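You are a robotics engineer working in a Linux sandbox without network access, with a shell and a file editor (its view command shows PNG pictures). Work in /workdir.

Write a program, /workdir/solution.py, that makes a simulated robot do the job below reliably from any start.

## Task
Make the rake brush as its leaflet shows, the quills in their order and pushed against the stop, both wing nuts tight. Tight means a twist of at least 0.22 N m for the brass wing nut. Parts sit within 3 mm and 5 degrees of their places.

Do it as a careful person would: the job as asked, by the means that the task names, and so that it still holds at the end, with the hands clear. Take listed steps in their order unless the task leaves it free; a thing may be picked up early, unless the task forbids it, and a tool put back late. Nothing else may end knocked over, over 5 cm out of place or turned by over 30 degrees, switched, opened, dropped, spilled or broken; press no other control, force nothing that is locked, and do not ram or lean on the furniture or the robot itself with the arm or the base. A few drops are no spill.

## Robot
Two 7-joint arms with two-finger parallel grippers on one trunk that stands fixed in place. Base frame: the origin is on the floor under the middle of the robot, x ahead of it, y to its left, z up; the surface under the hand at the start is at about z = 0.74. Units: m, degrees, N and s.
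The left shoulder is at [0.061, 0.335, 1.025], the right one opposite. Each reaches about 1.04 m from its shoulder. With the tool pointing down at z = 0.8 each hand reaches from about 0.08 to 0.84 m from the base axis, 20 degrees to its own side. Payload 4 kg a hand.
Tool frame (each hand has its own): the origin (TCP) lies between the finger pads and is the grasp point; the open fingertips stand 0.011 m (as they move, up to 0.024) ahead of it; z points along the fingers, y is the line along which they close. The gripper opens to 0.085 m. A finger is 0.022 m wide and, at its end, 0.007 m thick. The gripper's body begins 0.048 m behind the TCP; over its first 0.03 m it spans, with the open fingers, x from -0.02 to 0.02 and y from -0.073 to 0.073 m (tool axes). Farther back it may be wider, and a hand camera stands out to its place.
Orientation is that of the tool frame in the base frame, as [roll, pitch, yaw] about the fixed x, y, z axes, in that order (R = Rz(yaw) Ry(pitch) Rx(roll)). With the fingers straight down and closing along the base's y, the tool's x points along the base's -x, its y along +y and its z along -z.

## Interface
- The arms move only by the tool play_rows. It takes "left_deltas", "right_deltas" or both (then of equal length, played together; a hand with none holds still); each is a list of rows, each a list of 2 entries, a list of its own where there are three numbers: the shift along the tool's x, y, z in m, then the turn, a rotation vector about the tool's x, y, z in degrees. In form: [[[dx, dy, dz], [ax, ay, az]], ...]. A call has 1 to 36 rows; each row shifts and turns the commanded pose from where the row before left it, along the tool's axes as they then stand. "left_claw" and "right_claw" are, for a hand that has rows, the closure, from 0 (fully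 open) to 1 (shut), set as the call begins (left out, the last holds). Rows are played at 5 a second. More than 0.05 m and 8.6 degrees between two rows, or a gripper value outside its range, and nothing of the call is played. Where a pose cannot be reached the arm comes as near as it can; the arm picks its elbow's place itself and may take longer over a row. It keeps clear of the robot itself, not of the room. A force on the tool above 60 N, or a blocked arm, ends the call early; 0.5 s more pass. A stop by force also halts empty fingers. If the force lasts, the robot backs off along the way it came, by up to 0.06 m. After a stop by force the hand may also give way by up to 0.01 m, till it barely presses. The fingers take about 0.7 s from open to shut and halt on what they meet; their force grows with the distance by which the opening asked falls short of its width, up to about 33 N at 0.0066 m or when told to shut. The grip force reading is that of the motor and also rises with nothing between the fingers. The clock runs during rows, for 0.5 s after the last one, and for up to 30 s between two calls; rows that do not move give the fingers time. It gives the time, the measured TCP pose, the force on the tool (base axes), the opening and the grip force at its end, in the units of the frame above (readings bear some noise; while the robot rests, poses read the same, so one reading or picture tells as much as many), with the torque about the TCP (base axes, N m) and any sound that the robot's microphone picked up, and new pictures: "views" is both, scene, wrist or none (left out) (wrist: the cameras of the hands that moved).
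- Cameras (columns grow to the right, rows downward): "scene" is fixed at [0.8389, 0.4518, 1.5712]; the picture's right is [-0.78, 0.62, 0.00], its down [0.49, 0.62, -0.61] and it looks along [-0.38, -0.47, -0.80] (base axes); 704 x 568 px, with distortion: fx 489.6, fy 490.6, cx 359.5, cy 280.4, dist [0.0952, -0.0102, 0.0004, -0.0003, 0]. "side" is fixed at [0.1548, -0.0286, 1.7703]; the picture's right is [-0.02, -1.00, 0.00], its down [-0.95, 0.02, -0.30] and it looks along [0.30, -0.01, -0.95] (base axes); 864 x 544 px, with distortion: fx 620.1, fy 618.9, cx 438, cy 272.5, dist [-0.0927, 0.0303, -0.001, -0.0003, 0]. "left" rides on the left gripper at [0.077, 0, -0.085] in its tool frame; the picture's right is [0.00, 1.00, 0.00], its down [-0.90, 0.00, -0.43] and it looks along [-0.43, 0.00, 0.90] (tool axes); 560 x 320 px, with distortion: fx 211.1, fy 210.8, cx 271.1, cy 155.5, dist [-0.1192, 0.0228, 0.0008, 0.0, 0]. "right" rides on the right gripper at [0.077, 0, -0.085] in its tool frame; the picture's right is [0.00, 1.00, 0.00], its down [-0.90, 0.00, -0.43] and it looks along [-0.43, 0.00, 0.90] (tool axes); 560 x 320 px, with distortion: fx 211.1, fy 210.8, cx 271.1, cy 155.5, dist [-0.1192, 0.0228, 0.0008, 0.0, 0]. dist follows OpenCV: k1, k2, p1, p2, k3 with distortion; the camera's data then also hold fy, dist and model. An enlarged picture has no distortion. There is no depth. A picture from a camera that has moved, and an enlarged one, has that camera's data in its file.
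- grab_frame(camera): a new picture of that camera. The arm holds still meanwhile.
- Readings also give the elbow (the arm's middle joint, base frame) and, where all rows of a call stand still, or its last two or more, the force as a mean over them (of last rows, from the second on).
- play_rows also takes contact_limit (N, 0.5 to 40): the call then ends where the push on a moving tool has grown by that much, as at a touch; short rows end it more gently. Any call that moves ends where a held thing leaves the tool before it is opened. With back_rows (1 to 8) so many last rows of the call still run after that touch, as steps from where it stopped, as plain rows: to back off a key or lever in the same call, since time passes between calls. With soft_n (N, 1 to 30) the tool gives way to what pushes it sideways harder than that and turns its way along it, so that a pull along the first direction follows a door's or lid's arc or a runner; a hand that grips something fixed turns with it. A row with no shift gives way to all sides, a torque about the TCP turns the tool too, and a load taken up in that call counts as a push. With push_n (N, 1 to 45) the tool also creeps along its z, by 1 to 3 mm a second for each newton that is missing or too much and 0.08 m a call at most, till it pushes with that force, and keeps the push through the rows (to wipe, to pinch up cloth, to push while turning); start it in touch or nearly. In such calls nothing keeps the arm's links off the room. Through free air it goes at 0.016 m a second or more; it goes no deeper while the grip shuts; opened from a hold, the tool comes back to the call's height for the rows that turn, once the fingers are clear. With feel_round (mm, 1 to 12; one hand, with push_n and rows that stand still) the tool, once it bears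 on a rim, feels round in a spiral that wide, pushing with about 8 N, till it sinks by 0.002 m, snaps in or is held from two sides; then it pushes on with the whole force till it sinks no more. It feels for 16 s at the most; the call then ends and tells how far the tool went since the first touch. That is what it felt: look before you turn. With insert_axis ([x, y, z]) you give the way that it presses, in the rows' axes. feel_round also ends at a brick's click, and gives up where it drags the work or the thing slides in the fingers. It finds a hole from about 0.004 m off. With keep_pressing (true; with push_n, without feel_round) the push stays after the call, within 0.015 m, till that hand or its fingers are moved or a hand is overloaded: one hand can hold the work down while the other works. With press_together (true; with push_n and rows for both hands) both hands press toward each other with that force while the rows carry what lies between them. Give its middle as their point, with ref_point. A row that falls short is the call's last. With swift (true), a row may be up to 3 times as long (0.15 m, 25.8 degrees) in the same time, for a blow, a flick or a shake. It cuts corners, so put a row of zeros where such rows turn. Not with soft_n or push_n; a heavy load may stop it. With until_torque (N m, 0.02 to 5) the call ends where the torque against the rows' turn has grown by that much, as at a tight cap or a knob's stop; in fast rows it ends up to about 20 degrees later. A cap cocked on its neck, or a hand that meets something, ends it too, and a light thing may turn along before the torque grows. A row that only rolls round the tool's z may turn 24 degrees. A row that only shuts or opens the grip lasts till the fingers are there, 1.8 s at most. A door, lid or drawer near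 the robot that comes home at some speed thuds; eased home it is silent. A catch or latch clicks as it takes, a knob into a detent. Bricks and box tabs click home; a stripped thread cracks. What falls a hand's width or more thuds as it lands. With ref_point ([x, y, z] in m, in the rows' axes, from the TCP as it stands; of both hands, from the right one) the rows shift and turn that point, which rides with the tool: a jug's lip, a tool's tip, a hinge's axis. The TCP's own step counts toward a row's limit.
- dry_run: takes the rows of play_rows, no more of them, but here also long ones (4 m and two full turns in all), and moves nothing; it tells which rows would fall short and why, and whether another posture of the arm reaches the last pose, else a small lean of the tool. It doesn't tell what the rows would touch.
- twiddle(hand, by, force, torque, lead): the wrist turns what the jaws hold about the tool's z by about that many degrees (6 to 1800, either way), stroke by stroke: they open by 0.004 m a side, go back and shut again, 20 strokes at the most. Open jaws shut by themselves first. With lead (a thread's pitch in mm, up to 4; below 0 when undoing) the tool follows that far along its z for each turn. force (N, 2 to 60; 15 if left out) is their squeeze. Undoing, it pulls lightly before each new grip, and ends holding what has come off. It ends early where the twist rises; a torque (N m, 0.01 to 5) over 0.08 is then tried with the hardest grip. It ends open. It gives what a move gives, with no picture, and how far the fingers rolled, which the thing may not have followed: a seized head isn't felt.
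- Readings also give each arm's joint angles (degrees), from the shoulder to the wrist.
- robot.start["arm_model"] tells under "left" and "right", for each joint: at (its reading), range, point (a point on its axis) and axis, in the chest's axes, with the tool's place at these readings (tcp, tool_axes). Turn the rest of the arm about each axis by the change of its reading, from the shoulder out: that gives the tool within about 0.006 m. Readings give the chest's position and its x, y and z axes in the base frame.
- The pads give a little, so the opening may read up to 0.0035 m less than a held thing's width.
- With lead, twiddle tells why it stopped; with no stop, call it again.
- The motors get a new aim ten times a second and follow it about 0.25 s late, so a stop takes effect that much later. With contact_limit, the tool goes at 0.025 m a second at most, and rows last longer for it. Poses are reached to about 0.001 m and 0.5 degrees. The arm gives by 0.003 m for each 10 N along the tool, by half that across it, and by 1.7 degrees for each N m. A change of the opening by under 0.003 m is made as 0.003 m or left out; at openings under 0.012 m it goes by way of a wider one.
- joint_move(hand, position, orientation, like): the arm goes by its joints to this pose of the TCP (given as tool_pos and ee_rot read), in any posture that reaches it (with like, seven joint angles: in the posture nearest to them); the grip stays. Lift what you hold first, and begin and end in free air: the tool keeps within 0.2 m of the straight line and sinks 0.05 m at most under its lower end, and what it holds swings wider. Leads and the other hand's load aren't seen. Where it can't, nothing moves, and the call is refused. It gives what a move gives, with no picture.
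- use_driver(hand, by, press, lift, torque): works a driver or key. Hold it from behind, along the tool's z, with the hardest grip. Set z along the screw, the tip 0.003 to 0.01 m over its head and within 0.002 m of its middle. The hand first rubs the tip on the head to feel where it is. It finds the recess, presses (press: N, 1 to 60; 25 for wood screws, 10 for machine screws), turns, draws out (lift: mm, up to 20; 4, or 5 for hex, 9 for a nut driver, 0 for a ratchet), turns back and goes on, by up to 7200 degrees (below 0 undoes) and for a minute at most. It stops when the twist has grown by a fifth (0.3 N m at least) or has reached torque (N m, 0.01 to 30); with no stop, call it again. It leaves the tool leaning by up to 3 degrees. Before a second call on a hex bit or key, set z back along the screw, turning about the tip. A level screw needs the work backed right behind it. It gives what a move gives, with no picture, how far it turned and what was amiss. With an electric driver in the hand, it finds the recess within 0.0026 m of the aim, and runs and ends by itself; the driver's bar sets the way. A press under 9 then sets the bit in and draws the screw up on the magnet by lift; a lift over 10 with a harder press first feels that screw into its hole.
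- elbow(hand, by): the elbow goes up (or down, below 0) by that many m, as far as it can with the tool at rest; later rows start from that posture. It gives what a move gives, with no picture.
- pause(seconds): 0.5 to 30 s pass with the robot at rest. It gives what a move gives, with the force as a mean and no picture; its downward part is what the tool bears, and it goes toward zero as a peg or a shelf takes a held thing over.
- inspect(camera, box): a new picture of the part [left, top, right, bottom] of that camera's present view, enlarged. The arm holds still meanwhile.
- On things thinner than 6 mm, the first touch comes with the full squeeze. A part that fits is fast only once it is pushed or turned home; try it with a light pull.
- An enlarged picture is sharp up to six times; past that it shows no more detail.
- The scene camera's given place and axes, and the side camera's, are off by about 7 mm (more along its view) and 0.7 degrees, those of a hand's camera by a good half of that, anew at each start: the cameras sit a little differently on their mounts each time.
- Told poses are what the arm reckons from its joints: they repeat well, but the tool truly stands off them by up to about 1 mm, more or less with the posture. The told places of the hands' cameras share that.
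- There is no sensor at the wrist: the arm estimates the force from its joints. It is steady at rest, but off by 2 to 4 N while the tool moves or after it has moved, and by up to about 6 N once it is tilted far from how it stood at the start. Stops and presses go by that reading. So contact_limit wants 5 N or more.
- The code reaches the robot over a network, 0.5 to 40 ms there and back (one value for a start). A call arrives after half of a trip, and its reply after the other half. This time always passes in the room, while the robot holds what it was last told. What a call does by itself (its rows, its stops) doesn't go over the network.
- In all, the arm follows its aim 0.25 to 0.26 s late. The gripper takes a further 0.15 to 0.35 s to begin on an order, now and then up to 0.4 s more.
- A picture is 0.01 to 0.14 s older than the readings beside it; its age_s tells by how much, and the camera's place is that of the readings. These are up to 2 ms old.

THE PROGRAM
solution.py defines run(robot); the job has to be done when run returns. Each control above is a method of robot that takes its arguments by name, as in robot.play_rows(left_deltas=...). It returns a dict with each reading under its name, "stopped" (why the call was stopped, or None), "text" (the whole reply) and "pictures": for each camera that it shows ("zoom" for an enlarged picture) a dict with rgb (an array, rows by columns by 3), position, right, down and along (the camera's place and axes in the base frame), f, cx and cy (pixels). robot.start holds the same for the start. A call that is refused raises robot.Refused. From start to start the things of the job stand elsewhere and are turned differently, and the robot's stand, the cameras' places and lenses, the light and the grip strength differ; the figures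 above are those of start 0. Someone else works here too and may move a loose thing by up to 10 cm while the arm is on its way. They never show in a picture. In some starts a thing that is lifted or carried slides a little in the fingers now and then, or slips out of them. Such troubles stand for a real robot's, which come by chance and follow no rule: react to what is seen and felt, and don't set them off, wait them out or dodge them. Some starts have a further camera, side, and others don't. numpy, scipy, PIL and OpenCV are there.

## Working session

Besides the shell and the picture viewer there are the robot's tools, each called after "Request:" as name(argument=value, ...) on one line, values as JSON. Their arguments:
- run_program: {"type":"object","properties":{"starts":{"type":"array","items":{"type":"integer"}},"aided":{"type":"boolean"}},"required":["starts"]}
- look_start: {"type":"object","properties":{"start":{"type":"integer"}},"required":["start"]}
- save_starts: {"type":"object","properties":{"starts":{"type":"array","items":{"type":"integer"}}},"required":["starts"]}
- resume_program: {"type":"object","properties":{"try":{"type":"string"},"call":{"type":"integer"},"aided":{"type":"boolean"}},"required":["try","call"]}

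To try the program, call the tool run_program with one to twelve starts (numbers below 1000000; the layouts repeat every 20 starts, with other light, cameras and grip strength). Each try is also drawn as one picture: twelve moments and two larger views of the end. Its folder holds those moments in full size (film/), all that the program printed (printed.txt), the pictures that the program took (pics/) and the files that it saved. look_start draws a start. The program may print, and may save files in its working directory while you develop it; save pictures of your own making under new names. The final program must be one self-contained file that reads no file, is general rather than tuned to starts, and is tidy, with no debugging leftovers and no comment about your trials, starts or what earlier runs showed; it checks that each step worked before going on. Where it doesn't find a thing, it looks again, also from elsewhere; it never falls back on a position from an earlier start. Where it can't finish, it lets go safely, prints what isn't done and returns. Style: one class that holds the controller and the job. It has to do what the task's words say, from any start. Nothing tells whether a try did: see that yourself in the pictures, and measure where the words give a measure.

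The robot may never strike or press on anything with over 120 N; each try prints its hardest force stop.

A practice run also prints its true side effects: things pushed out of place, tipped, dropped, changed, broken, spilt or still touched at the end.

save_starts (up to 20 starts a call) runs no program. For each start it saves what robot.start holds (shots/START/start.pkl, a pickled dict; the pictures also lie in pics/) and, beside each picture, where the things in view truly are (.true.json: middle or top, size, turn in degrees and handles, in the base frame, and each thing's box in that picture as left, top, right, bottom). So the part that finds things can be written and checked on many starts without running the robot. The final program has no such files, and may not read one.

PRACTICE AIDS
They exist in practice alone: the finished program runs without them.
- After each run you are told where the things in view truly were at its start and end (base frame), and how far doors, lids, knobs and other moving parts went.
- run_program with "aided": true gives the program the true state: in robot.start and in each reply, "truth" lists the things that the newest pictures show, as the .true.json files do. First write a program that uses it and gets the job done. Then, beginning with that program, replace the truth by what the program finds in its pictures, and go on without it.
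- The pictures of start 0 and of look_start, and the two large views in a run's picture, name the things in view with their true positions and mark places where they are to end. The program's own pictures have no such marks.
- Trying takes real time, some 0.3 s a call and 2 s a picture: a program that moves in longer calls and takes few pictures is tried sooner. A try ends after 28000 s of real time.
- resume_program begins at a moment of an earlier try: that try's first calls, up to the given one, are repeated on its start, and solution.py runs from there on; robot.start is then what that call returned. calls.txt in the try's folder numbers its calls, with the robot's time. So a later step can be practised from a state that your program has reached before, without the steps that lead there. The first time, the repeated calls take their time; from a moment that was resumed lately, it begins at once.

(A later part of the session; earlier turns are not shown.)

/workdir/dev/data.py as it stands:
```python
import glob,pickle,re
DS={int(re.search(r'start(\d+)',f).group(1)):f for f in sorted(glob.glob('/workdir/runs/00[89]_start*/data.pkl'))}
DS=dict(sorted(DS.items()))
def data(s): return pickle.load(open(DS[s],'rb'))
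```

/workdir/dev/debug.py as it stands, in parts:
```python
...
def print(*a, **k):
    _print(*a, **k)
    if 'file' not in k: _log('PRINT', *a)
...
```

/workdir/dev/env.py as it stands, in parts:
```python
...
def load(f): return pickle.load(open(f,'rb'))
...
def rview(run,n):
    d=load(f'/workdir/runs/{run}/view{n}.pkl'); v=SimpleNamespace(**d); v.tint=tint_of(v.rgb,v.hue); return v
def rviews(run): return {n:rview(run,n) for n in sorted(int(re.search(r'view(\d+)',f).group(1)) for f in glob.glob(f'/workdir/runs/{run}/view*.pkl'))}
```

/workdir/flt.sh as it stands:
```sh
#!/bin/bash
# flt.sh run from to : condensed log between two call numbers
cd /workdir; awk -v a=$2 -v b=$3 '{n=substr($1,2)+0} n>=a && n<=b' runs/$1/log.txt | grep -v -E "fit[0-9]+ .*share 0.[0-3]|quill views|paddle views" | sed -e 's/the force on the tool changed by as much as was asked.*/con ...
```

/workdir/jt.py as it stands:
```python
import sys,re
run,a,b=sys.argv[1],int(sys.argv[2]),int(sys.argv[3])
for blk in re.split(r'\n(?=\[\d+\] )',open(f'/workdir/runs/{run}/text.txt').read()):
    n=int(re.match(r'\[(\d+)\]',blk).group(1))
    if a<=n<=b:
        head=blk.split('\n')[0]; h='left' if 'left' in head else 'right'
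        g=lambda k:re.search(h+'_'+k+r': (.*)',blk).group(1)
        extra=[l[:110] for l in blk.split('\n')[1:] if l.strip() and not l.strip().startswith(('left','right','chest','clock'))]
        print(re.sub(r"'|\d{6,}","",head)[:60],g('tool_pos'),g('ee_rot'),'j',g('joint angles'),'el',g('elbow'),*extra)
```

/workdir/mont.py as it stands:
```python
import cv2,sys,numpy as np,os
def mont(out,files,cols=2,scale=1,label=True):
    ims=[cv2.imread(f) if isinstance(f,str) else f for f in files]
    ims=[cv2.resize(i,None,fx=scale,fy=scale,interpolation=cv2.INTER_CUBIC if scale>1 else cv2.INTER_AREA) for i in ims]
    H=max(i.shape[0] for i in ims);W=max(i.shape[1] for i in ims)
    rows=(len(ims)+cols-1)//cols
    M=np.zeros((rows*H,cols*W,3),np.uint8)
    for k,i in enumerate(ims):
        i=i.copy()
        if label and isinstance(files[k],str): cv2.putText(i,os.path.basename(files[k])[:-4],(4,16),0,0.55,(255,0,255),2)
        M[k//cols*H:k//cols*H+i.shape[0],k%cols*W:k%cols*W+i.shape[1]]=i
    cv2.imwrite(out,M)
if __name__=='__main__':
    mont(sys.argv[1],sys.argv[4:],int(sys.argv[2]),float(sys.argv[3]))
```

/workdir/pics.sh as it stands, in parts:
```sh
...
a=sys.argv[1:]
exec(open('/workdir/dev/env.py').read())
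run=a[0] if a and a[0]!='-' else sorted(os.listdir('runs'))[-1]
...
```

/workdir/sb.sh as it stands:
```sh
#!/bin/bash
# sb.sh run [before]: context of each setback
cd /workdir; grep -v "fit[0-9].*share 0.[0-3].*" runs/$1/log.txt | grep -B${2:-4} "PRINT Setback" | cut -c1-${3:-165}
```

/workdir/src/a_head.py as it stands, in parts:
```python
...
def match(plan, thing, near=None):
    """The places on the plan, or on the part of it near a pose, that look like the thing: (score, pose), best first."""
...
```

View /workdir/v/m.png

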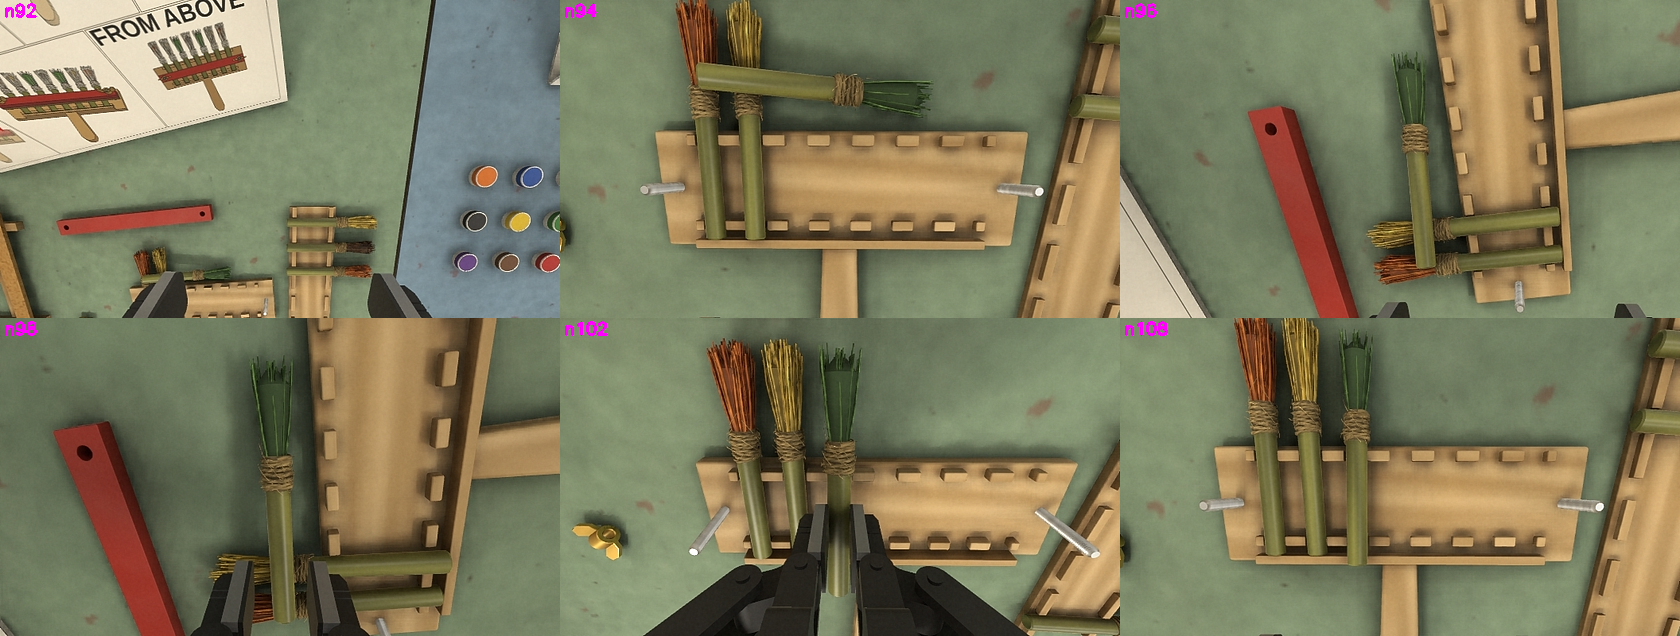

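```bash
cd /workdir && for s in 7 16 2; do echo "#### $s"; grep -n -E "DROP" runs/028_start$s/log.txt | cut -c1-150; n=$(grep DROP runs/028_start$s/log.txt | tail -1 | sed 's/^\[\([0-9]*\)\].*/\1/'); awk -v a=$n '{n=substr($1,2)+0} n>=a && n<=a+62' runs/028_start$s/log.txt | grep -E "quill|PRINT|touch|opening|STOP" | sed -e 's/the force on the tool changed by as much as was asked.*/contact/' | cut -c1-150; done; ls runs/028_start7/view*.pkl | sed 's/.*view//;s/.pkl//' | sort -n | tr '\n' ' '
```

```text
#### 7
19:[51] DROP pine quill row 15 of 19 at -37.3 -14.6 89.5
[51] DROP pine quill row 15 of 19 at -37.3 -14.6 89.5
[52] opening right 22.0 -> 21.7
[55] opening right 0.0 -> 0.0
[55] PRINT Setback: dropped on purpose
[56] opening right 16.0 -> 16.0
[68] == lay_quill 0
[70] fit012 pine quill views [70] share 0.89 d -0.9 -3.8 6.7 -0.0 -1.2 1.1 at 480.1 -29.9 18.7 yaw 17.1 lean 1.2 roll -0.0
[72] fit013 pine quill views [70, 72] share 0.67 d 1.2 -1.8 4.6 -0.0 3.9 1.6 at 481.8 -31.3 23.3 yaw 18.7 lean -2.6 roll 0.0
[74] opening right 0.0 -> 12.0
[76] fit014 pine quill views [76] share 0.33 d 1.6 -0.2 0.0 -0.0 0.0 -0.3 at 477.4 21.8 38.1 yaw 19.3 lean 0.2 roll 0.2
[78] STOP play_rows stopped in row 4 (right hand): contact
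[78] touch right miss 0.9 0.1 -3.5 0.1 0.3 -0.1 F 0.8 1.5 2.1
[79] opening right 16.0 -> 15.6
[82] fit017 pine quill views [82] share 0.92 d -3.6 2.9 0.0 0.0 0.0 -2.2 at 471.0 21.7 16.0 yaw 17.3 lean 0.0 roll 0.0
[82] PRINT Setback: not in place: pine quill
[93] == lay_quill 0
[96] fit022 pine quill views [96] share 0.91 d 1.0 -2.6 6.1 -0.0 -0.0 1.0 at 471.6 21.8 18.1 yaw 17.0 lean 0.0 roll -0.0
[98] fit023 pine quill views [96, 98] share 0.90 d 1.5 -3.1 7.6 -0.0 5.2 2.3 at 474.0 19.2 25.7 yaw 19.2 lean -5.2 roll 0.1
[100] opening left 0.0 -> 11.6
[102] fit024 pine quill views [102] share 0.53 d 1.8 -0.4 -0.0 0.0 -0.0 -0.4 at 479.3 21.3 37.2 yaw 18.9 lean 0.2 roll -0.4
[104] STOP play_rows stopped in row 3 (left hand): contact
[104] touch left miss 0.6 0.1 -4.1 -0.4 0.1 0.1 F -1.4 -0.2 0.1
[105] opening left 16.0 -> 15.6
[108] fit027 pine quill views [108] share 0.87 d -3.8 4.1 0.0 0.0 0.0 -2.6 at 471.2 22.9 16.0 yaw 16.8 lean 0.0 roll 0.0
[108] PRINT Setback: not in place: pine quill
#### 16
14:[37] DROP pine quill row 16 of 18 at -78.7 12.5 90.9
[37] DROP pine quill row 16 of 18 at -78.7 12.5 90.9
[38] opening right 22.0 -> 21.6
[41] opening right 0.0 -> 0.0
[41] PRINT Setback: dropped on purpose
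[42] opening right 16.0 -> 16.1
[54] == lay_quill 0
[56] fit010 pine quill views [56] share 0.95 d 0.5 -1.8 1.7 -0.0 -0.9 0.9 at 555.6 27.0 13.7 yaw 44.9 lean 0.9 roll -0.0
[58] fit011 pine quill views [56, 58] share 0.94 d 1.0 -1.5 3.1 -0.0 0.1 0.4 at 557.3 26.6 16.8 yaw 45.2 lean 0.8 roll -0.0
[60] opening right 0.0 -> 16.1
[60] PRINT Setback: the pine quill is not well between the fingers
[61] opening right 20.1 -> 19.7
[73] == lay_quill 0
[76] fit016 pine quill views [76] share 0.96 d -0.9 0.3 2.0 -0.0 -0.4 -1.1 at 561.1 25.6 14.0 yaw 46.9 lean 0.4 roll 0.0
[78] fit017 pine quill views [76, 78] share 0.96 d 0.4 -0.9 2.4 0.0 -0.6 -0.0 at 562.0 25.2 16.4 yaw 46.9 lean 1.0 roll 0.0
[80] opening left 0.0 -> 0.0
[80] PRINT Setback: the pine quill is not well between the fingers
[81] opening left 16.0 -> 16.1
[91] == lay_quill 0
[94] fit022 pine quill views [94] share 0.91 d 1.4 0.7 2.2 0.0 -0.7 -0.9 at 562.5 21.5 14.2 yaw 47.1 lean 0.7 roll 0.0
[96] fit023 pine quill views [94, 96] share 0.80 d -1.6 -0.4 -0.7 -0.0 1.7 -0.7 at 561.6 20.1 13.4 yaw 46.4 lean -1.0 roll 0.0
[97] STOP play_rows stopped in row 6 (left hand): contact
[97] PRINT Setback: stopped in row 6 (left hand): contact
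#### 2
44:[78] DROP iris quill row 10 of 17 at 79.1 -6.7 89.5
[78] DROP iris quill row 10 of 17 at 79.1 -6.7 89.5
[79] opening right 22.0 -> 21.6
[82] opening right 0.0 -> 0.0
[82] PRINT Setback: dropped on purpose
[83] opening right 16.0 -> 16.0
[97] fit026 flax quill views [97] share 0.97 d 0.4 0.9 0.0 0.0 0.0 -1.0 at 496.5 75.8 16.0 yaw -0.1 lean 0.0 roll 0.0
[97] fit027 pine quill views [97] share 0.94 d 0.5 1.1 0.0 0.0 0.0 -0.0 at 496.2 101.9 16.0 yaw 0.9 lean 0.0 roll 0.0
[97] == lay_quill 2
[99] fit028 iris quill views [99] share 0.81 d -0.1 -0.9 7.5 0.0 -0.4 -1.2 at 493.4 -34.7 19.5 yaw -33.2 lean 0.4 roll 0.0
[101] fit029 iris quill views [99, 101] share 0.81 d 1.7 -3.1 7.2 0.0 4.2 2.1 at 493.1 -38.2 26.7 yaw -31.1 lean -3.8 roll 0.1
[102] STOP play_rows stopped in row 3 (right hand): contact
[102] PRINT Setback: stopped in row 3 (right hand): contact
[115] fit035 flax quill views [115] share 0.93 d 0.3 0.9 0.0 0.0 0.0 -1.1 at 496.5 76.0 16.0 yaw -0.1 lean 0.0 roll 0.0
[115] fit036 pine quill views [115] share 0.94 d 0.3 1.2 0.0 0.0 0.0 -0.2 at 496.0 102.3 16.0 yaw 0.8 lean 0.0 roll 0.0
[115] == lay_quill 2
[119] fit037 iris quill views [119] share 0.81 d 0.1 -1.8 6.6 0.0 -0.5 -0.9 at 493.2 -35.6 18.6 yaw -32.9 lean 0.5 roll 0.0
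[121] fit038 iris quill views [119, 121] share 0.80 d 1.0 -3.0 7.1 -0.0 4.3 2.1 at 492.3 -38.6 25.7 yaw -30.8 lean -3.9 roll 0.1
[122] STOP play_rows stopped in row 3 (left hand): contact
[122] PRINT Setback: stopped in row 3 (left hand): contact
[133] fit044 flax quill views [133] share 0.94 d 0.4 0.9 0.0 0.0 0.0 -1.0 at 496.6 75.6 16.0 yaw -0.0 lean 0.0 roll 0.0
[133] fit045 pine quill views [133] share 0.94 d 0.5 1.1 0.0 0.0 0.0 -0.1 at 496.3 101.8 16.0 yaw 0.9 lean 0.0 roll 0.0
[133] == lay_quill 2
[137] fit046 iris quill views [137] share 0.89 d 1.3 1.2 6.2 0.0 -0.7 0.4 at 489.7 -41.6 18.2 yaw -27.6 lean 0.7 roll -0.0
[139] fit047 iris quill views [137, 139] share 0.80 d 1.4 3.2 7.5 -0.0 4.8 -2.4 at 492.3 -39.3 25.8 yaw -30.0 lean -4.0 roll -0.1
[140] STOP play_rows stopped in row 3 (left hand): contact
[140] PRINT Setback: stopped in row 3 (left hand): contact
3 5 8 10 12 14 16 18 22 24 26 28 32 42 44 46 48 61 63 66 68 70 72 76 82 86 88 91 93 96 98 102 108 110 112 115 117 120 122 126 132 134 136 139 141 143 145 149 155 159 161 164 166 168 170 174 180 184 186 189 191 194 196 200 206 208 210 213 215 218 220 224 230 
```

```bash
cd /workdir && cat > dev/mv.py <<'E'
import sys
exec(open('/workdir/dev/env.py').read())
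fs=[]
for a in sys.argv[3:]:
    run,ns=a.split(':')
    for n in ns.split(','):
        f=f'v/{run[-7:].replace("start","s")}_{n}.png'; cv2.imwrite(f,np.ascontiguousarray(load(f'runs/{run}/view{n}.pkl')['rgb'][...,::-1])); fs.append(f)
os.system(f'python mont.py v/m.png {sys.argv[1]} {sys.argv[2]} '+' '.join(fs))
E
python dev/mv.py 3 1 028_start7:70,72,82 028_start16:56,58,78 028_start2:99,101,139; grep -h "quill views \[[0-9]*, " runs/028_start{24,28,14,13}/log.txt runs/027_start{12,16,17,18,3}/log.txt | awk '{print $(NF-2), $(NF-5)}' | python -c "
import sys,numpy as np
a=np.loadtxt(sys.stdin); print(len(a), 'lean', np.percentile(a[:,0],[0,5,50,95,100]), 'z', np.percentile(a[:,1],[0,5,50,95,100]))"
```

```text
ValueError: could not convert string to float: 'yaw'

The above exception was the direct cause of the following exception:

Traceback (most recent call last):
  File "<string>", line 3, in <module>
    a=np.loadtxt(sys.stdin); print(len(a), 'lean', np.percentile(a[:,0],[0,5,50,95,100]), 'z', np.percentile(a[:,1],[0,5,50,95,100]))
ValueError: could not convert string 'yaw' to float64 at row 0, column 2.
```

View /workdir/v/m.png

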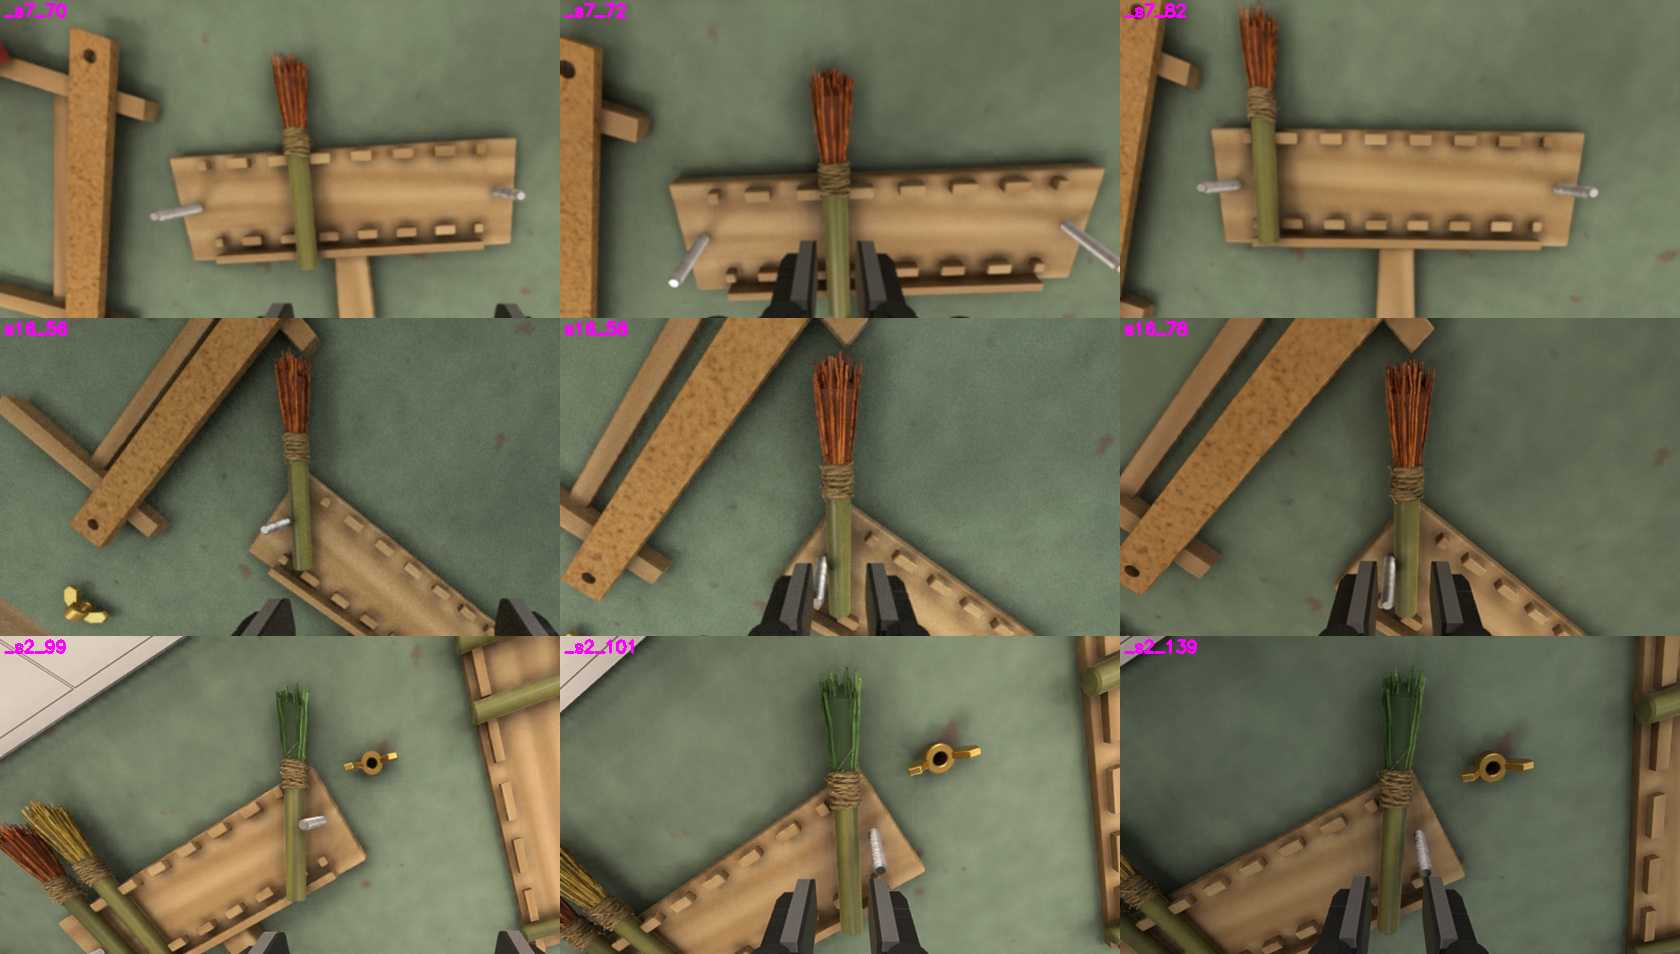

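```bash
cd /workdir && grep -h "quill views \[[0-9]*, " runs/028_start{24,28,14,13}/log.txt runs/027_start{12,16,17,18,3}/log.txt | awk '{print $(NF-2), $(NF-6)}' | python -c "
import sys,numpy as np
a=np.loadtxt(sys.stdin); print(len(a), 'lean', np.percentile(a[:,0],[0,5,50,95,100]), 'z', np.percentile(a[:,1],[0,5,50,95,100]))"
for r in runs/02[3478]_*; do grep -H "STOP.*left the tool" $r/log.txt 2>/dev/null | cut -c1-90 | while read l; do n=$(echo $l | sed 's/.*txt:\[\([0-9]*\)\].*/\1/'); echo "$r $n $(echo $l | grep -o 'row [0-9]*') of $(grep "^\[$n\]" $r/text.txt | grep -o "deltas': [0-9]*") $(awk -v a=$n '{k=substr($1,2)+0} k<=a && /==/ {s=$3" "$4} END{print s}' $r/log.txt)"; done; done
echo; ./flt.sh 028_start4 120 230 150 | grep -v "^\S* fit.*share 0.[45]" | head -70
```

```text
66 lean [-1.8    0.425  1.     1.5    1.8  ] z [ 9.9   10.825 11.9   13.    28.3  ]
runs/023_start3 79 row 17 of deltas': 17 get_bearings 
runs/024_start26 50 row 4 of deltas': 20 get_bearings 
runs/024_start35 191 row 5 of deltas': 18 get_bearings 
runs/027_start18 51 row 11 of deltas': 17 get_bearings 
runs/027_start18 73 row 7 of deltas': 10 get_bearings 
runs/027_start8 92 row 29 of deltas': 29 get_bearings 
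runs/028_start1 79 row 14 of deltas': 17 get_bearings 
runs/028_start28 150 row 8 of deltas': 15 get_bearings 
runs/028_start4 211 row 3 of deltas': 15 get_bearings 
runs/028_start8 172 row 8 of deltas': 9 get_bearings 

[121] fit044 lying wing nut views [119, 121] share 1.00 d -0.1 -0.2 0.5 -0.2 -0.0 0.1 at 501.8 96.2 7.5 yaw -6.5 lean -0.5 roll -19.0
[122] move left miss -0.0 -0.7 0.2 0.0 0.1 0.1 F -1.7 -1.3 -0.9 j 23 52 -4 80 -0 57 -19
[123] opening left 0.0 -> 13.6
[123] == stand_nut left 57
[124] move left miss 1.3 0.4 3.7 -0.3 0.1 -0.1 F 0.3 0.9 -2.7 j 11 44 -32 96 28 49 65
[127] opening left 46.0 -> 46.4
[132] fit045 wing nut views [132] share 0.94 d 0.4 -1.6 0.0 0.0 0.0 -3.5 at 479.9 89.7 0.0 yaw 166.5 lean 0.0 roll 0.0
[132] fit048 upturned wing nut views [132] share 0.71 d 0.6 1.0 0.0 0.0 0.0 -3.4 at 479.3 87.1 18.0 yaw 166.6 lean 0.0 roll 0.0
[134] fit049 wing nut views [132, 134] share 0.85 d -0.1 0.7 1.0 0.0 0.0 0.4 at 479.8 89.0 1.0 yaw 166.9 lean 0.0 roll 0.0
[135] move left miss 0.1 0.0 -0.2 -0.0 -0.1 -0.1 F -1.3 -0.7 -1.8 j 28 44 -2 98 2 38 -19
[136] opening left 0.0 -> 33.5
[137] DROP 4
[138] opening left 46.0 -> 46.4
[141]    truth [0.438, 0.137, 0.747] -38.0 90 [0.735, 0.759]
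[141]    truth [0.389, -0.187, 0.748] 44.0 84 [0.734, 0.762]
[146] fit056 lying wing nut views [146] share 0.92 d -0.3 -0.0 0.0 -9.8 -0.0 -4.6 at 381.8 -179.8 7.0 yaw -44.7 lean 0.4 roll -9.8
[148] fit059 lying wing nut views [146, 148] share 0.78 d -0.0 0.6 1.9 -12.7 -0.0 -0.2 at 382.4 -179.1 8.8 yaw -45.0 lean 0.4 roll -22.5
[149] STOP play_rows stopped in row 6 (right hand): contact
[149] PRINT Setback 5 stopped in row 6 (right hand): contact
[149] == get_bearings
[164] fit070 lying wing nut views [164] share 0.91 d -1.6 2.8 0.0 -22.1 -0.0 -5.1 at 382.6 -178.8 7.0 yaw -45.4 lean 1.0 roll -22.1
[166] fit073 lying wing nut views [164, 166] share 0.78 d 0.1 -0.9 1.2 -1.1 -0.0 0.5 at 382.4 -179.2 8.4 yaw -44.9 lean 0.8 roll -23.1
[167] STOP play_rows stopped in row 5 (right hand): contact
[167] PRINT Setback 5 stopped in row 5 (right hand): contact
[167] == get_bearings
[186] fit088 lying wing nut views [186] share 1.00 d -0.8 5.9 0.0 -19.3 0.0 -7.9 at 432.5 128.3 7.0 yaw 51.8 lean 1.3 roll -19.3
[188] fit091 lying wing nut views [186, 188] share 0.92 d -0.0 -0.1 0.3 -0.2 -0.0 -0.0 at 432.6 128.2 7.3 yaw 51.7 lean 1.3 roll -19.5
[190] STOP play_rows stopped in row 6 (left hand): contact
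[190] PRINT Setback 5 stopped in row 6 (left hand): contact
[190] == get_bearings
[205] fit102 lying wing nut views [205] share 0.86 d -1.3 5.1 0.0 -9.0 0.0 -23.0 at 380.6 -182.8 7.0 yaw -43.1 lean 1.8 roll -8.8
[207] fit105 lying wing nut views [205, 207] share 0.77 d 0.0 0.9 1.3 -13.9 -0.0 -0.8 at 381.3 -181.9 8.2 yaw -44.5 lean 2.0 roll -22.6
[209] move left miss 0.3 -0.1 -2.3 -0.0 -0.1 -0.1 F -0.7 0.8 3.2 j 51 59 -13 64 14 58 -21
[210] opening left 0.0 -> 26.0
[210] == stand_nut left 0
[211] STOP play_rows stopped in row 3 (left hand): the held thing left the tool
[211] PRINT Setback 5 stopped in row 3 (left hand): the held thing left the tool
[211] == get_bearings
[212] opening left 46.0 -> 45.6
[222] == finish
[223] PRINT Not done: laying the pine quill; laying the flax quill; laying the iris quill; laying the coconut quill; laying the iris quill; laying the
```

```bash
cd /workdir && grep -E "DROP|PRINT" runs/028_start12/log.txt runs/028_start5/log.txt | cut -c1-130 | head -40; ./sb.sh 028_start13 6; ls runs/028_start4/view*.pkl | sed 's/.*view//;s/.pkl//' | sort -n | tr '\n' ' '
```

```text
runs/028_start12/log.txt:[51] DROP flax quill row 5 of 16 at 162.3 27.2 89.9
runs/028_start12/log.txt:[55] PRINT Setback: dropped on purpose
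runs/028_start12/log.txt:[84] PRINT Setback: not in place: flax quill
runs/028_start12/log.txt:[164] DROP flax quill row 7 of 16 at 156.4 -87.4 89.2
runs/028_start12/log.txt:[168] PRINT Setback: dropped on purpose
runs/028_start12/log.txt:[197] PRINT Setback: not in place: flax quill
runs/028_start12/log.txt:[251] DROP cork strip row 6 of 15 at -103.4 -10.0 89.6
runs/028_start12/log.txt:[255] PRINT Setback: dropped on purpose
runs/028_start12/log.txt:[272] PRINT Setback: the pine quill is not to be seen
runs/028_start12/log.txt:[291] PRINT Setback: the pine quill is not to be seen
runs/028_start12/log.txt:[309] PRINT Setback: stopped in row 3 (left hand): the force on the tool changed by as much as was asked;
runs/028_start12/log.txt:[324] PRINT Setback: the pine quill is not to be seen
runs/028_start12/log.txt:[341] PRINT Setback: the pine quill is not to be seen
runs/028_start12/log.txt:[360] PRINT Setback: the pine quill is not to be seen
runs/028_start12/log.txt:[377] PRINT Setback: the pine quill is not to be seen
runs/028_start12/log.txt:[379] PRINT Not done: laying the pine quill; laying the cork strip; laying the red clamp bar; tightening 
runs/028_start5/log.txt:[51] DROP pine quill row 4 of 14 at 125.6 25.0 89.6
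runs/028_start5/log.txt:[55] PRINT Setback: dropped on purpose
runs/028_start5/log.txt:[89] DROP flax quill row 12 of 14 at -53.0 12.3 90.1
runs/028_start5/log.txt:[93] PRINT Setback: dropped on purpose
runs/028_start5/log.txt:[201] DROP cork strip row 6 of 18 at -142.2 -68.3 90.0
runs/028_start5/log.txt:[205] PRINT Setback: dropped on purpose
runs/028_start5/log.txt:[242] DROP red clamp bar row 5 of 15 at -216.3 -90.2 89.8
runs/028_start5/log.txt:[246] PRINT Setback: dropped on purpose
runs/028_start5/log.txt:[296] DROP wing nut row 5 of 13 at -71.6 -105.8 90.2
runs/028_start5/log.txt:[300] PRINT Setback: dropped on purpose
runs/028_start5/log.txt:[364] DROP wing nut row 19 of 19 at 55.0 0.3 79.5
runs/028_start5/log.txt:[368] PRINT Setback: dropped on purpose
runs/028_start5/log.txt:[401] PRINT Setback: the wing nut is not to be seen
runs/028_start5/log.txt:[438] PRINT Setback: the wing nut is not to be seen
runs/028_start5/log.txt:[481] PRINT Setback: the wing nut is not to be seen
runs/028_start5/log.txt:[520] PRINT Setback: the wing nut is not to be seen
runs/028_start5/log.txt:[551] PRINT Setback: the left hand fell short of its aim
runs/028_start5/log.txt:[599] PRINT Setback: the wing nut is not to be seen
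runs/028_start5/log.txt:[646] PRINT Setback: the wing nut is not to be seen
runs/028_start5/log.txt:[648] PRINT Not done: tightening the left wing nut; tightening the right wing nut
[100] fit043 pine quill views [100] share 0.93 d 0.2 0.9 0.0 0.0 0.0 -0.5 at 476.6 56.4 16.0 yaw 2.6 lean 0.0 roll 0.0
[100] == lay_quill 5
[102] fit044 flax quill views [102] share 0.95 d 1.6 -2.2 -2.4 0.0 0.4 0.8 at 345.7 -193.5 9.6 yaw -91.2 lean -0.4 roll 0.0
[104] fit045 flax quill views [102, 104] share 0.88 d 0.8 1.4 3.1 0.0 -1.8 0.1 at 347.1 -194.4 12.7 yaw -91.1 lean 1.4 roll 0.0
[105] move right miss 0.0 -0.2 -0.0 0.2 -0.1 -0.0 F -0.5 1.5 0.0 j 29 31 16 134 -27 17 -81
[106] opening right 0.0 -> 0.0
[106] PRINT Setback: the flax quill is not well between the fingers
3 5 8 10 12 14 16 18 22 24 26 28 30 32 41 43 45 52 55 57 64 67 69 79 81 83 90 93 95 105 107 109 116 119 121 130 132 134 141 144 146 148 153 155 158 160 162 164 166 171 173 176 178 180 184 186 188 192 194 197 199 201 205 207 215 217 220 222 
```

```bash
cd /workdir && python dev/mv.py 3 1 028_start4:146,148,186,188,205,207,215,220 028_start13:102,104 028_start12:269,271 2>&1 | tail -1; ls runs/028_start12/view2[5-8]*.pkl runs/028_start5/view3[6-9]*.pkl runs/028_start13/view1[0-3]*.pkl | sed 's/runs.028_//;s/.view/:/;s/.pkl//' | tr '\n' ' '; grep -A3 -E "^\[(209|210|211)\]" runs/028_start4/text.txt | cut -c1-200; python jt.py 028_start4 200 215
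```

```text
FileNotFoundError: [Errno 2] No such file or directory: 'runs/028_start12/view269.pkl'
start12:259 start12:26 start12:261 start12:264 start12:266 start12:268 start12:270 start12:272 start12:276 start12:278 start12:28 start12:281 start12:283 start12:285 start12:289 start13:10 start13:100 start13:102 start13:104 start13:112 start13:114 start13:117 start13:119 start13:12 start13:121 start13:123 start13:125 start13:129 start13:135 start13:137 start13:139 start5:361 start5:374 start5:376 start5:379 start5:381 start5:383 start5:387 start5:391 start5:393 start5:395 start5:397 start5:399 [209] play_rows {'left_deltas': 6, 'contact_limit': 12} 
 clock: 386.5
left_tool_pos: [0.3946, -0.1945, 0.7671]
left_ee_rot: [180.0, 0.1, -44.4]
--
[210] play_rows {'left_deltas': 1, 'left_claw': 1.0} 
 clock: 387.8
left_tool_pos: [0.3947, -0.196, 0.7695]
left_ee_rot: [179.8, -0.6, -44.4]
--
[211] play_rows {'left_deltas': 15} 
 clock: 389.1
left_tool_pos: [0.3942, -0.1946, 0.8191]
left_ee_rot: [-179.9, -0.1, -44.6]
[200] play_rows {right_deltas: 10, right_claw: 0.0}  [0.3652, -0.3633, 0.842] [-179.9, -10.0, 0.0] j [5.9, 16.0, 16.7, 138.5, -21.8, 17.3, 30.2] el [0.178, -0.3241, 1.4292]
[202] play_rows {right_deltas: 4}  [0.3658, -0.3633, 0.9001] [179.9, 0.0, 0.0] j [15.1, 12.5, 25.5, 124.5, -7.6, 44.3, 15.3] el [0.1519, -0.3109, 1.4351]
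[203] joint_move {hand: right, position: [0.46, -0.48, 0.96] [0.4599, -0.4803, 0.9593] [-180.0, 0.1, 59.7] j [-29.8, 21.7, -12.6, 97.0, 5.4, 61.9, 75.2] el [0.1912, -0.4112, 1.4161]
[204] play_rows {left_deltas: 17, left_claw: 0.0}  [0.3523, -0.1122, 0.8383] [-179.9, -9.8, -19.9] j [57.6, 38.1, -3.9, 94.8, 13.7, 40.6, -50.5] el [0.203, 0.1138, 1.356]
[206] play_rows {left_deltas: 6, left_claw: 0.}  [0.3921, -0.1931, 0.8] [180.0, 9.7, -43.1] j [51.4, 64.2, -14.6, 46.8, 10.7, 79.5, -18.7] el [0.3, 0.038, 1.2091]
[208] play_rows {left_deltas: 5, left_claw: 0.}  [0.394, -0.1942, 0.7998] [-179.9, 0.2, -44.4] j [51.3, 56.7, -13.8, 62.9, 13.2, 62.0, -20.9] el [0.2842, 0.0601, 1.2569]
[209] play_rows {left_deltas: 6, contact_limit: 12}  [0.3946, -0.1945, 0.7671] [180.0, 0.1, -44.4] j [51.3, 59.3, -13.3, 64.0, 13.5, 58.3, -21.0] el [0.29, 0.052, 1.241]
[210] play_rows {left_deltas: 1, left_claw: 1.0}  [0.3947, -0.196, 0.7695] [179.8, -0.6, -44.4] j [51.3, 58.8, -13.4, 64.6, 13.5, 57.5, -21.2] el [0.2891, 0.053, 1.2441]
[211] play_rows {left_deltas: 15}  [0.3942, -0.1946, 0.8191] [-179.9, -0.1, -44.6] j [51.3, 55.2, -13.8, 62.3, 12.8, 63.8, -20.4] el [0.2801, 0.0641, 1.2662] heard: thud, thud stopped in row 3 (left hand): the held thing left the tool; the commanded pose is now the measured one
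[212] play_rows {left_deltas: 1, left_claw: 0.}  [0.3941, -0.1947, 0.819] [-179.9, -0.1, -44.6] j [51.3, 55.2, -13.8, 62.3, 12.7, 63.7, -20.4] el [0.2801, 0.0641, 1.2662]
[213] play_rows {left_deltas: 3}  [0.3941, -0.1944, 0.8497] [-179.9, -0.2, -44.6] j [51.3, 53.1, -14.1, 60.7, 12.3, 67.3, -20.0] el [0.2739, 0.0721, 1.2781]
[214] play_rows {left_deltas: 11, left_claw: 0.0}  [0.4104, 0.1335, 1.0433] [179.8, -9.8, 0.0] j [30.8, 7.7, -2.6, 99.6, 6.1, 64.5, -35.5] el [0.111, 0.3061, 1.4421]
```

```bash
cd /workdir && python dev/mv.py 3 1 028_start4:146,148,188,207 028_start13:102,104 028_start12:270,272 028_start5:387 2>&1 | tail -1
```

```text
(no output)
```

View /workdir/v/m.png

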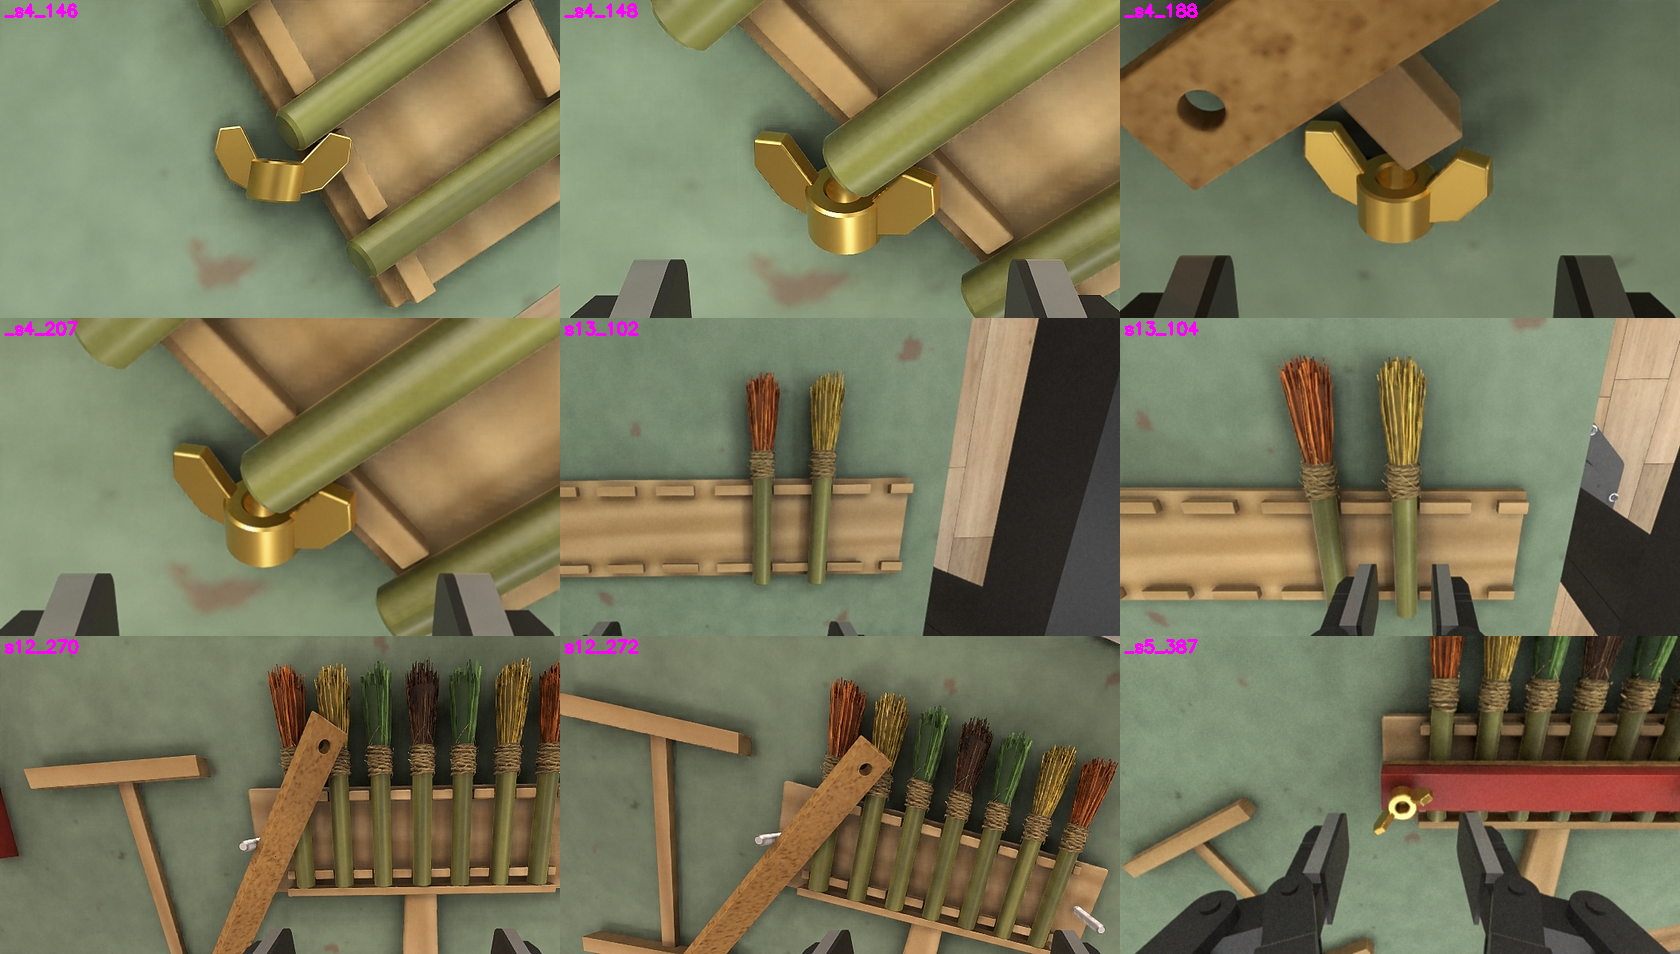

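```bash
cd /workdir && awk '{n=substr($1,2)+0} (n>=70 && n<=100)||(n>=183&&n<=215)' runs/028_start12/log.txt | grep -E "flax quill views|PRINT|touch|opening" | grep -v "share 0.9[0-9] d -\?0\.[0-9] -\?[01]\.[0-9] 0.0 0.0" | cut -c1-150; echo; awk '{n=substr($1,2)+0} (n>=104 && n<=135)' runs/028_start13/log.txt | grep -E "flax quill views|PRINT|touch|opening" | cut -c1-150; python - <<'E'
exec(open('/workdir/dev/env.py').read())
for n in (100,102,104,112,114,117,119,121,123,125):
    v=load(f'runs/028_start13/view{n}.pkl')
    print(n,[(t['name'][:4],t['centre'],t['yaw'],t['tilt']) for t in v['truth'] if 'quill' in t['name'] and t['centre'][1]<-0.15])
E
python jt.py 028_start13 103 108 | cut -c1-200
```

```text
[72] fit018 flax quill views [72] share 0.91 d 0.5 1.2 -4.5 -0.0 0.3 1.4 at 561.3 -188.0 7.5 yaw -66.6 lean -0.3 roll 0.0
[74] fit019 flax quill views [72, 74] share 0.89 d -0.5 0.5 -1.2 -0.0 -8.1 -2.8 at 561.6 -187.3 6.3 yaw -69.5 lean 7.8 roll 0.2
[76] opening right 0.0 -> 12.1
[78] fit020 flax quill views [78] share 0.49 d -5.0 -1.3 0.0 -0.0 -0.0 0.4 at 521.7 -14.0 38.3 yaw -1.8 lean 0.0 roll 0.1
[80] touch right miss 0.8 0.3 -3.5 0.0 -0.0 0.1 F 0.9 -1.0 1.1
[81] opening right 16.0 -> 16.0
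[84] fit023 flax quill views [84] share 0.97 d 3.3 0.4 0.0 0.0 0.0 0.0 at 529.8 -12.9 16.0 yaw -2.2 lean 0.0 roll 0.0
[84] PRINT Setback: not in place: flax quill
[185] fit077 flax quill views [185] share 0.95 d -0.8 2.4 -4.0 0.0 0.6 -0.1 at 439.6 -180.0 8.0 yaw -56.1 lean -0.6 roll -0.0
[187] fit078 flax quill views [185, 187] share 0.98 d -0.3 0.5 -1.5 -0.0 -7.7 -2.5 at 439.8 -179.5 6.5 yaw -58.5 lean 7.1 roll 0.1
[189] opening right 0.0 -> 12.1
[191] fit079 flax quill views [191] share 0.43 d -3.8 -1.0 0.0 -0.0 -0.0 0.2 at 513.0 -118.0 37.5 yaw -1.6 lean 0.3 roll 0.2
[193] touch right miss 0.8 -0.4 -3.8 -0.1 0.2 -0.2 F 2.5 -2.4 3.7
[194] opening right 16.0 -> 16.0
[197] fit082 flax quill views [197] share 0.96 d 1.8 -0.8 0.0 0.0 0.0 -0.1 at 518.4 -118.5 16.0 yaw -1.8 lean 0.0 roll 0.0
[197] PRINT Setback: not in place: flax quill
[214] fit098 flax quill views [214] share 0.96 d -0.5 1.0 2.8 0.0 -0.3 -1.7 at 519.5 -117.0 14.8 yaw -1.7 lean 0.3 roll 0.0

[104] fit045 flax quill views [102, 104] share 0.88 d 0.8 1.4 3.1 0.0 -1.8 0.1 at 347.1 -194.4 12.7 yaw -91.1 lean 1.4 roll 0.0
[106] opening right 0.0 -> 0.0
[106] PRINT Setback: the flax quill is not well between the fingers
[107] opening right 16.0 -> 16.0
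[121] fit054 flax quill views [121] share 0.97 d 0.1 0.7 0.0 0.0 0.0 -0.6 at 478.0 30.6 16.0 yaw 2.5 lean 0.0 roll 0.0
[123] fit056 flax quill views [123] share 0.97 d -0.1 1.3 -1.4 0.0 -0.2 0.7 at 349.3 -193.9 10.6 yaw -91.3 lean 0.2 roll -0.0
[125] fit057 flax quill views [123, 125] share 0.91 d -0.0 -1.0 1.7 0.0 -1.0 0.0 at 348.3 -193.9 12.2 yaw -91.3 lean 1.1 roll -0.0
[127] opening right 0.0 -> 12.0
[129] fit058 flax quill views [129] share 0.74 d 1.4 -0.7 0.0 -0.0 0.0 0.5 at 485.0 -74.5 37.7 yaw 3.2 lean 0.2 roll 0.1
[131] touch right miss -0.1 0.3 -0.4 -0.1 0.1 0.2 F 0.6 0.2 2.8
[132] opening right 16.0 -> 15.6
[135] fit061 flax quill views [135] share 0.92 d -0.1 -0.6 0.0 0.0 0.0 -0.0 at 480.9 -74.5 16.0 yaw 2.2 lean 0.0 roll 0.0
[135] fit065 flax quill views [135] share 0.94 d 0.2 0.6 0.0 0.0 0.0 -0.4 at 477.0 30.6 16.0 yaw 1.8 lean 0.0 roll 0.0
100 [('pine', [0.384, -0.26, 0.752], 179.0, 90), ('flax', [0.346, -0.259, 0.752], 179.0, 90), ('quil', [0.421, -0.234, 0.745], -91.0, 0)]
102 [('pine', [0.384, -0.26, 0.752], 179.0, 90), ('flax', [0.346, -0.259, 0.752], 179.0, 90), ('quil', [0.421, -0.234, 0.745], -91.0, 0)]
104 [('pine', [0.384, -0.26, 0.752], 179.0, 90), ('flax', [0.346, -0.259, 0.752], 179.0, 90), ('quil', [0.421, -0.234, 0.745], -91.0, 0)]
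112 [('pine', [0.386, -0.26, 0.752], -1.0, 90), ('flax', [0.347, -0.259, 0.752], 0.0, 90)]
114 [('pine', [0.386, -0.26, 0.752], -1.0, 90), ('flax', [0.347, -0.259, 0.752], 0.0, 90)]
117 [('pine', [0.386, -0.26, 0.752], -1.0, 90), ('flax', [0.347, -0.259, 0.752], 0.0, 90), ('quil', [0.424, -0.234, 0.745], -91.0, 0)]
119 [('pine', [0.386, -0.26, 0.752], -1.0, 90), ('flax', [0.347, -0.259, 0.752], 0.0, 90), ('quil', [0.424, -0.234, 0.745], -91.0, 0)]
121 [('pine', [0.386, -0.26, 0.752], -1.0, 90), ('flax', [0.347, -0.259, 0.752], 0.0, 90), ('quil', [0.424, -0.234, 0.745], -91.0, 0)]
123 [('pine', [0.386, -0.26, 0.752], -1.0, 90), ('flax', [0.347, -0.259, 0.752], 0.0, 90), ('quil', [0.424, -0.234, 0.745], -91.0, 0)]
125 [('pine', [0.386, -0.26, 0.752], -1.0, 90), ('flax', [0.347, -0.259, 0.752], 0.0, 90), ('quil', [0.424, -0.234, 0.745], -91.0, 0)]
[103] play_rows {right_deltas: 4, right_claw: 0.}  [0.3448, -0.2372, 0.8052] [179.9, -0.2, -91.1] j [34.7, 26.0, 21.7, 132.8, -22.4, 24.6, -85.6] el [0.217, -0.2291, 1.4021]
[105] play_rows {right_deltas: 5, contact_limit: 12}  [0.3465, -0.2379, 0.7745] [-179.8, 0.1, -91.1] j [29.3, 31.0, 15.5, 134.1, -27.2, 17.4, -81.0] el [0.2528, -0.2281, 1.3851]
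[106] play_rows {right_deltas: 1, right_claw: 1.0}  [0.3481, -0.2376, 0.7812] [-179.5, 0.2, -91.2] j [30.0, 30.0, 16.5, 133.8, -26.5, 18.6, -81.5] el [0.2459, -0.2291, 1.388]
[107] play_rows {right_deltas: 1, right_claw: 0.}  [0.3482, -0.2375, 0.7809] [-179.5, 0.1, -91.2] j [30.1, 30.0, 16.5, 133.8, -26.6, 18.5, -81.5] el [0.2459, -0.2291, 1.388]
[108] play_rows {right_deltas: 3}  [0.3467, -0.2379, 0.8044] [179.5, -0.1, -91.2] j [34.1, 26.4, 21.7, 132.2, -22.6, 25.3, -85.0] el [0.22, -0.2289, 1.4001]
```

```bash
cd /workdir && python - <<'E'
import re,glob,numpy as np
rows=[]
for f in sorted(glob.glob('runs/02[478]_*/text.txt')):
    blocks=re.split(r'(?m)^\[(\d+)\] ',open(f).read())[1:]
    B=[(int(blocks[i]),blocks[i+1]) for i in range(0,len(blocks),2)]
    for (n0,b0),(n1,b1) in zip(B,B[1:]):
        h=re.match(r"play_rows \{'(\w+)_deltas': 1, '\w+_claw': 1.0\}",b1)
        if h and "'contact_limit': 12" in b0.split('\n')[0]:
            h=h.group(1); g=lambda b,k: eval(re.search(h+'_'+k+r': (.*)',b).group(1))
            if abs(g(b0,'opening')-.022)<.002 and g(b0,'tool_pos')[1]<-0.12:
                rows.append(((g(b0,'tool_pos')[2]-.74-.0242)*1e3,(g(b1,'tool_pos')[2]-g(b0,'tool_pos')[2])*1e3,g(b1,'opening')*1e3,g(b0,'joint angles')[5],f[5:-9],n1))
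rows.sort()
print(len(rows))
a=np.array([r[:3] for r in rows])
for lo in np.arange(6,12,.5):
    m=(a[:,0]>=lo)&(a[:,0]<lo+.5)
    if m.any(): print('tips %.1f n %d rise mean %.2f max %.2f open min %.1f'%(lo,m.sum(),a[m,1].mean(),a[m,1].max(),a[m,2].min()))
for r in rows[-10:]: print('%.1f %.1f %.1f %.0f %s %d'%r)
E
```

```text
198
tips 6.0 n 1 rise mean 0.00 max 0.00 open min 11.6
tips 7.0 n 2 rise mean 0.05 max 0.10 open min 11.6
tips 7.5 n 12 rise mean 0.22 max 1.30 open min 11.5
tips 8.0 n 15 rise mean 0.12 max 0.90 open min 11.5
tips 8.5 n 28 rise mean 0.06 max 0.90 open min 11.5
tips 9.0 n 51 rise mean 0.12 max 1.10 open min 11.5
tips 9.5 n 46 rise mean 0.06 max 0.30 open min 11.5
tips 10.0 n 30 rise mean 0.29 max 6.70 open min 0.0
tips 10.5 n 7 rise mean -0.00 max 0.10 open min 11.5
tips 11.0 n 4 rise mean 0.18 max 0.30 open min 11.2
10.5 0.1 11.5 22 024_start5 131
10.5 0.1 11.5 51 024_start5 145
10.7 0.0 11.5 18 027_start18 50
10.7 0.0 11.5 32 028_start5 50
11.0 0.1 11.5 44 028_start5 128
11.1 0.3 11.6 25 027_start13 64
11.3 0.0 11.5 28 028_start24 120
11.4 0.3 11.2 43 024_start31 78
13.7 0.1 12.0 43 028_start5 74
23.9 0.0 11.5 32 027_start18 72
```

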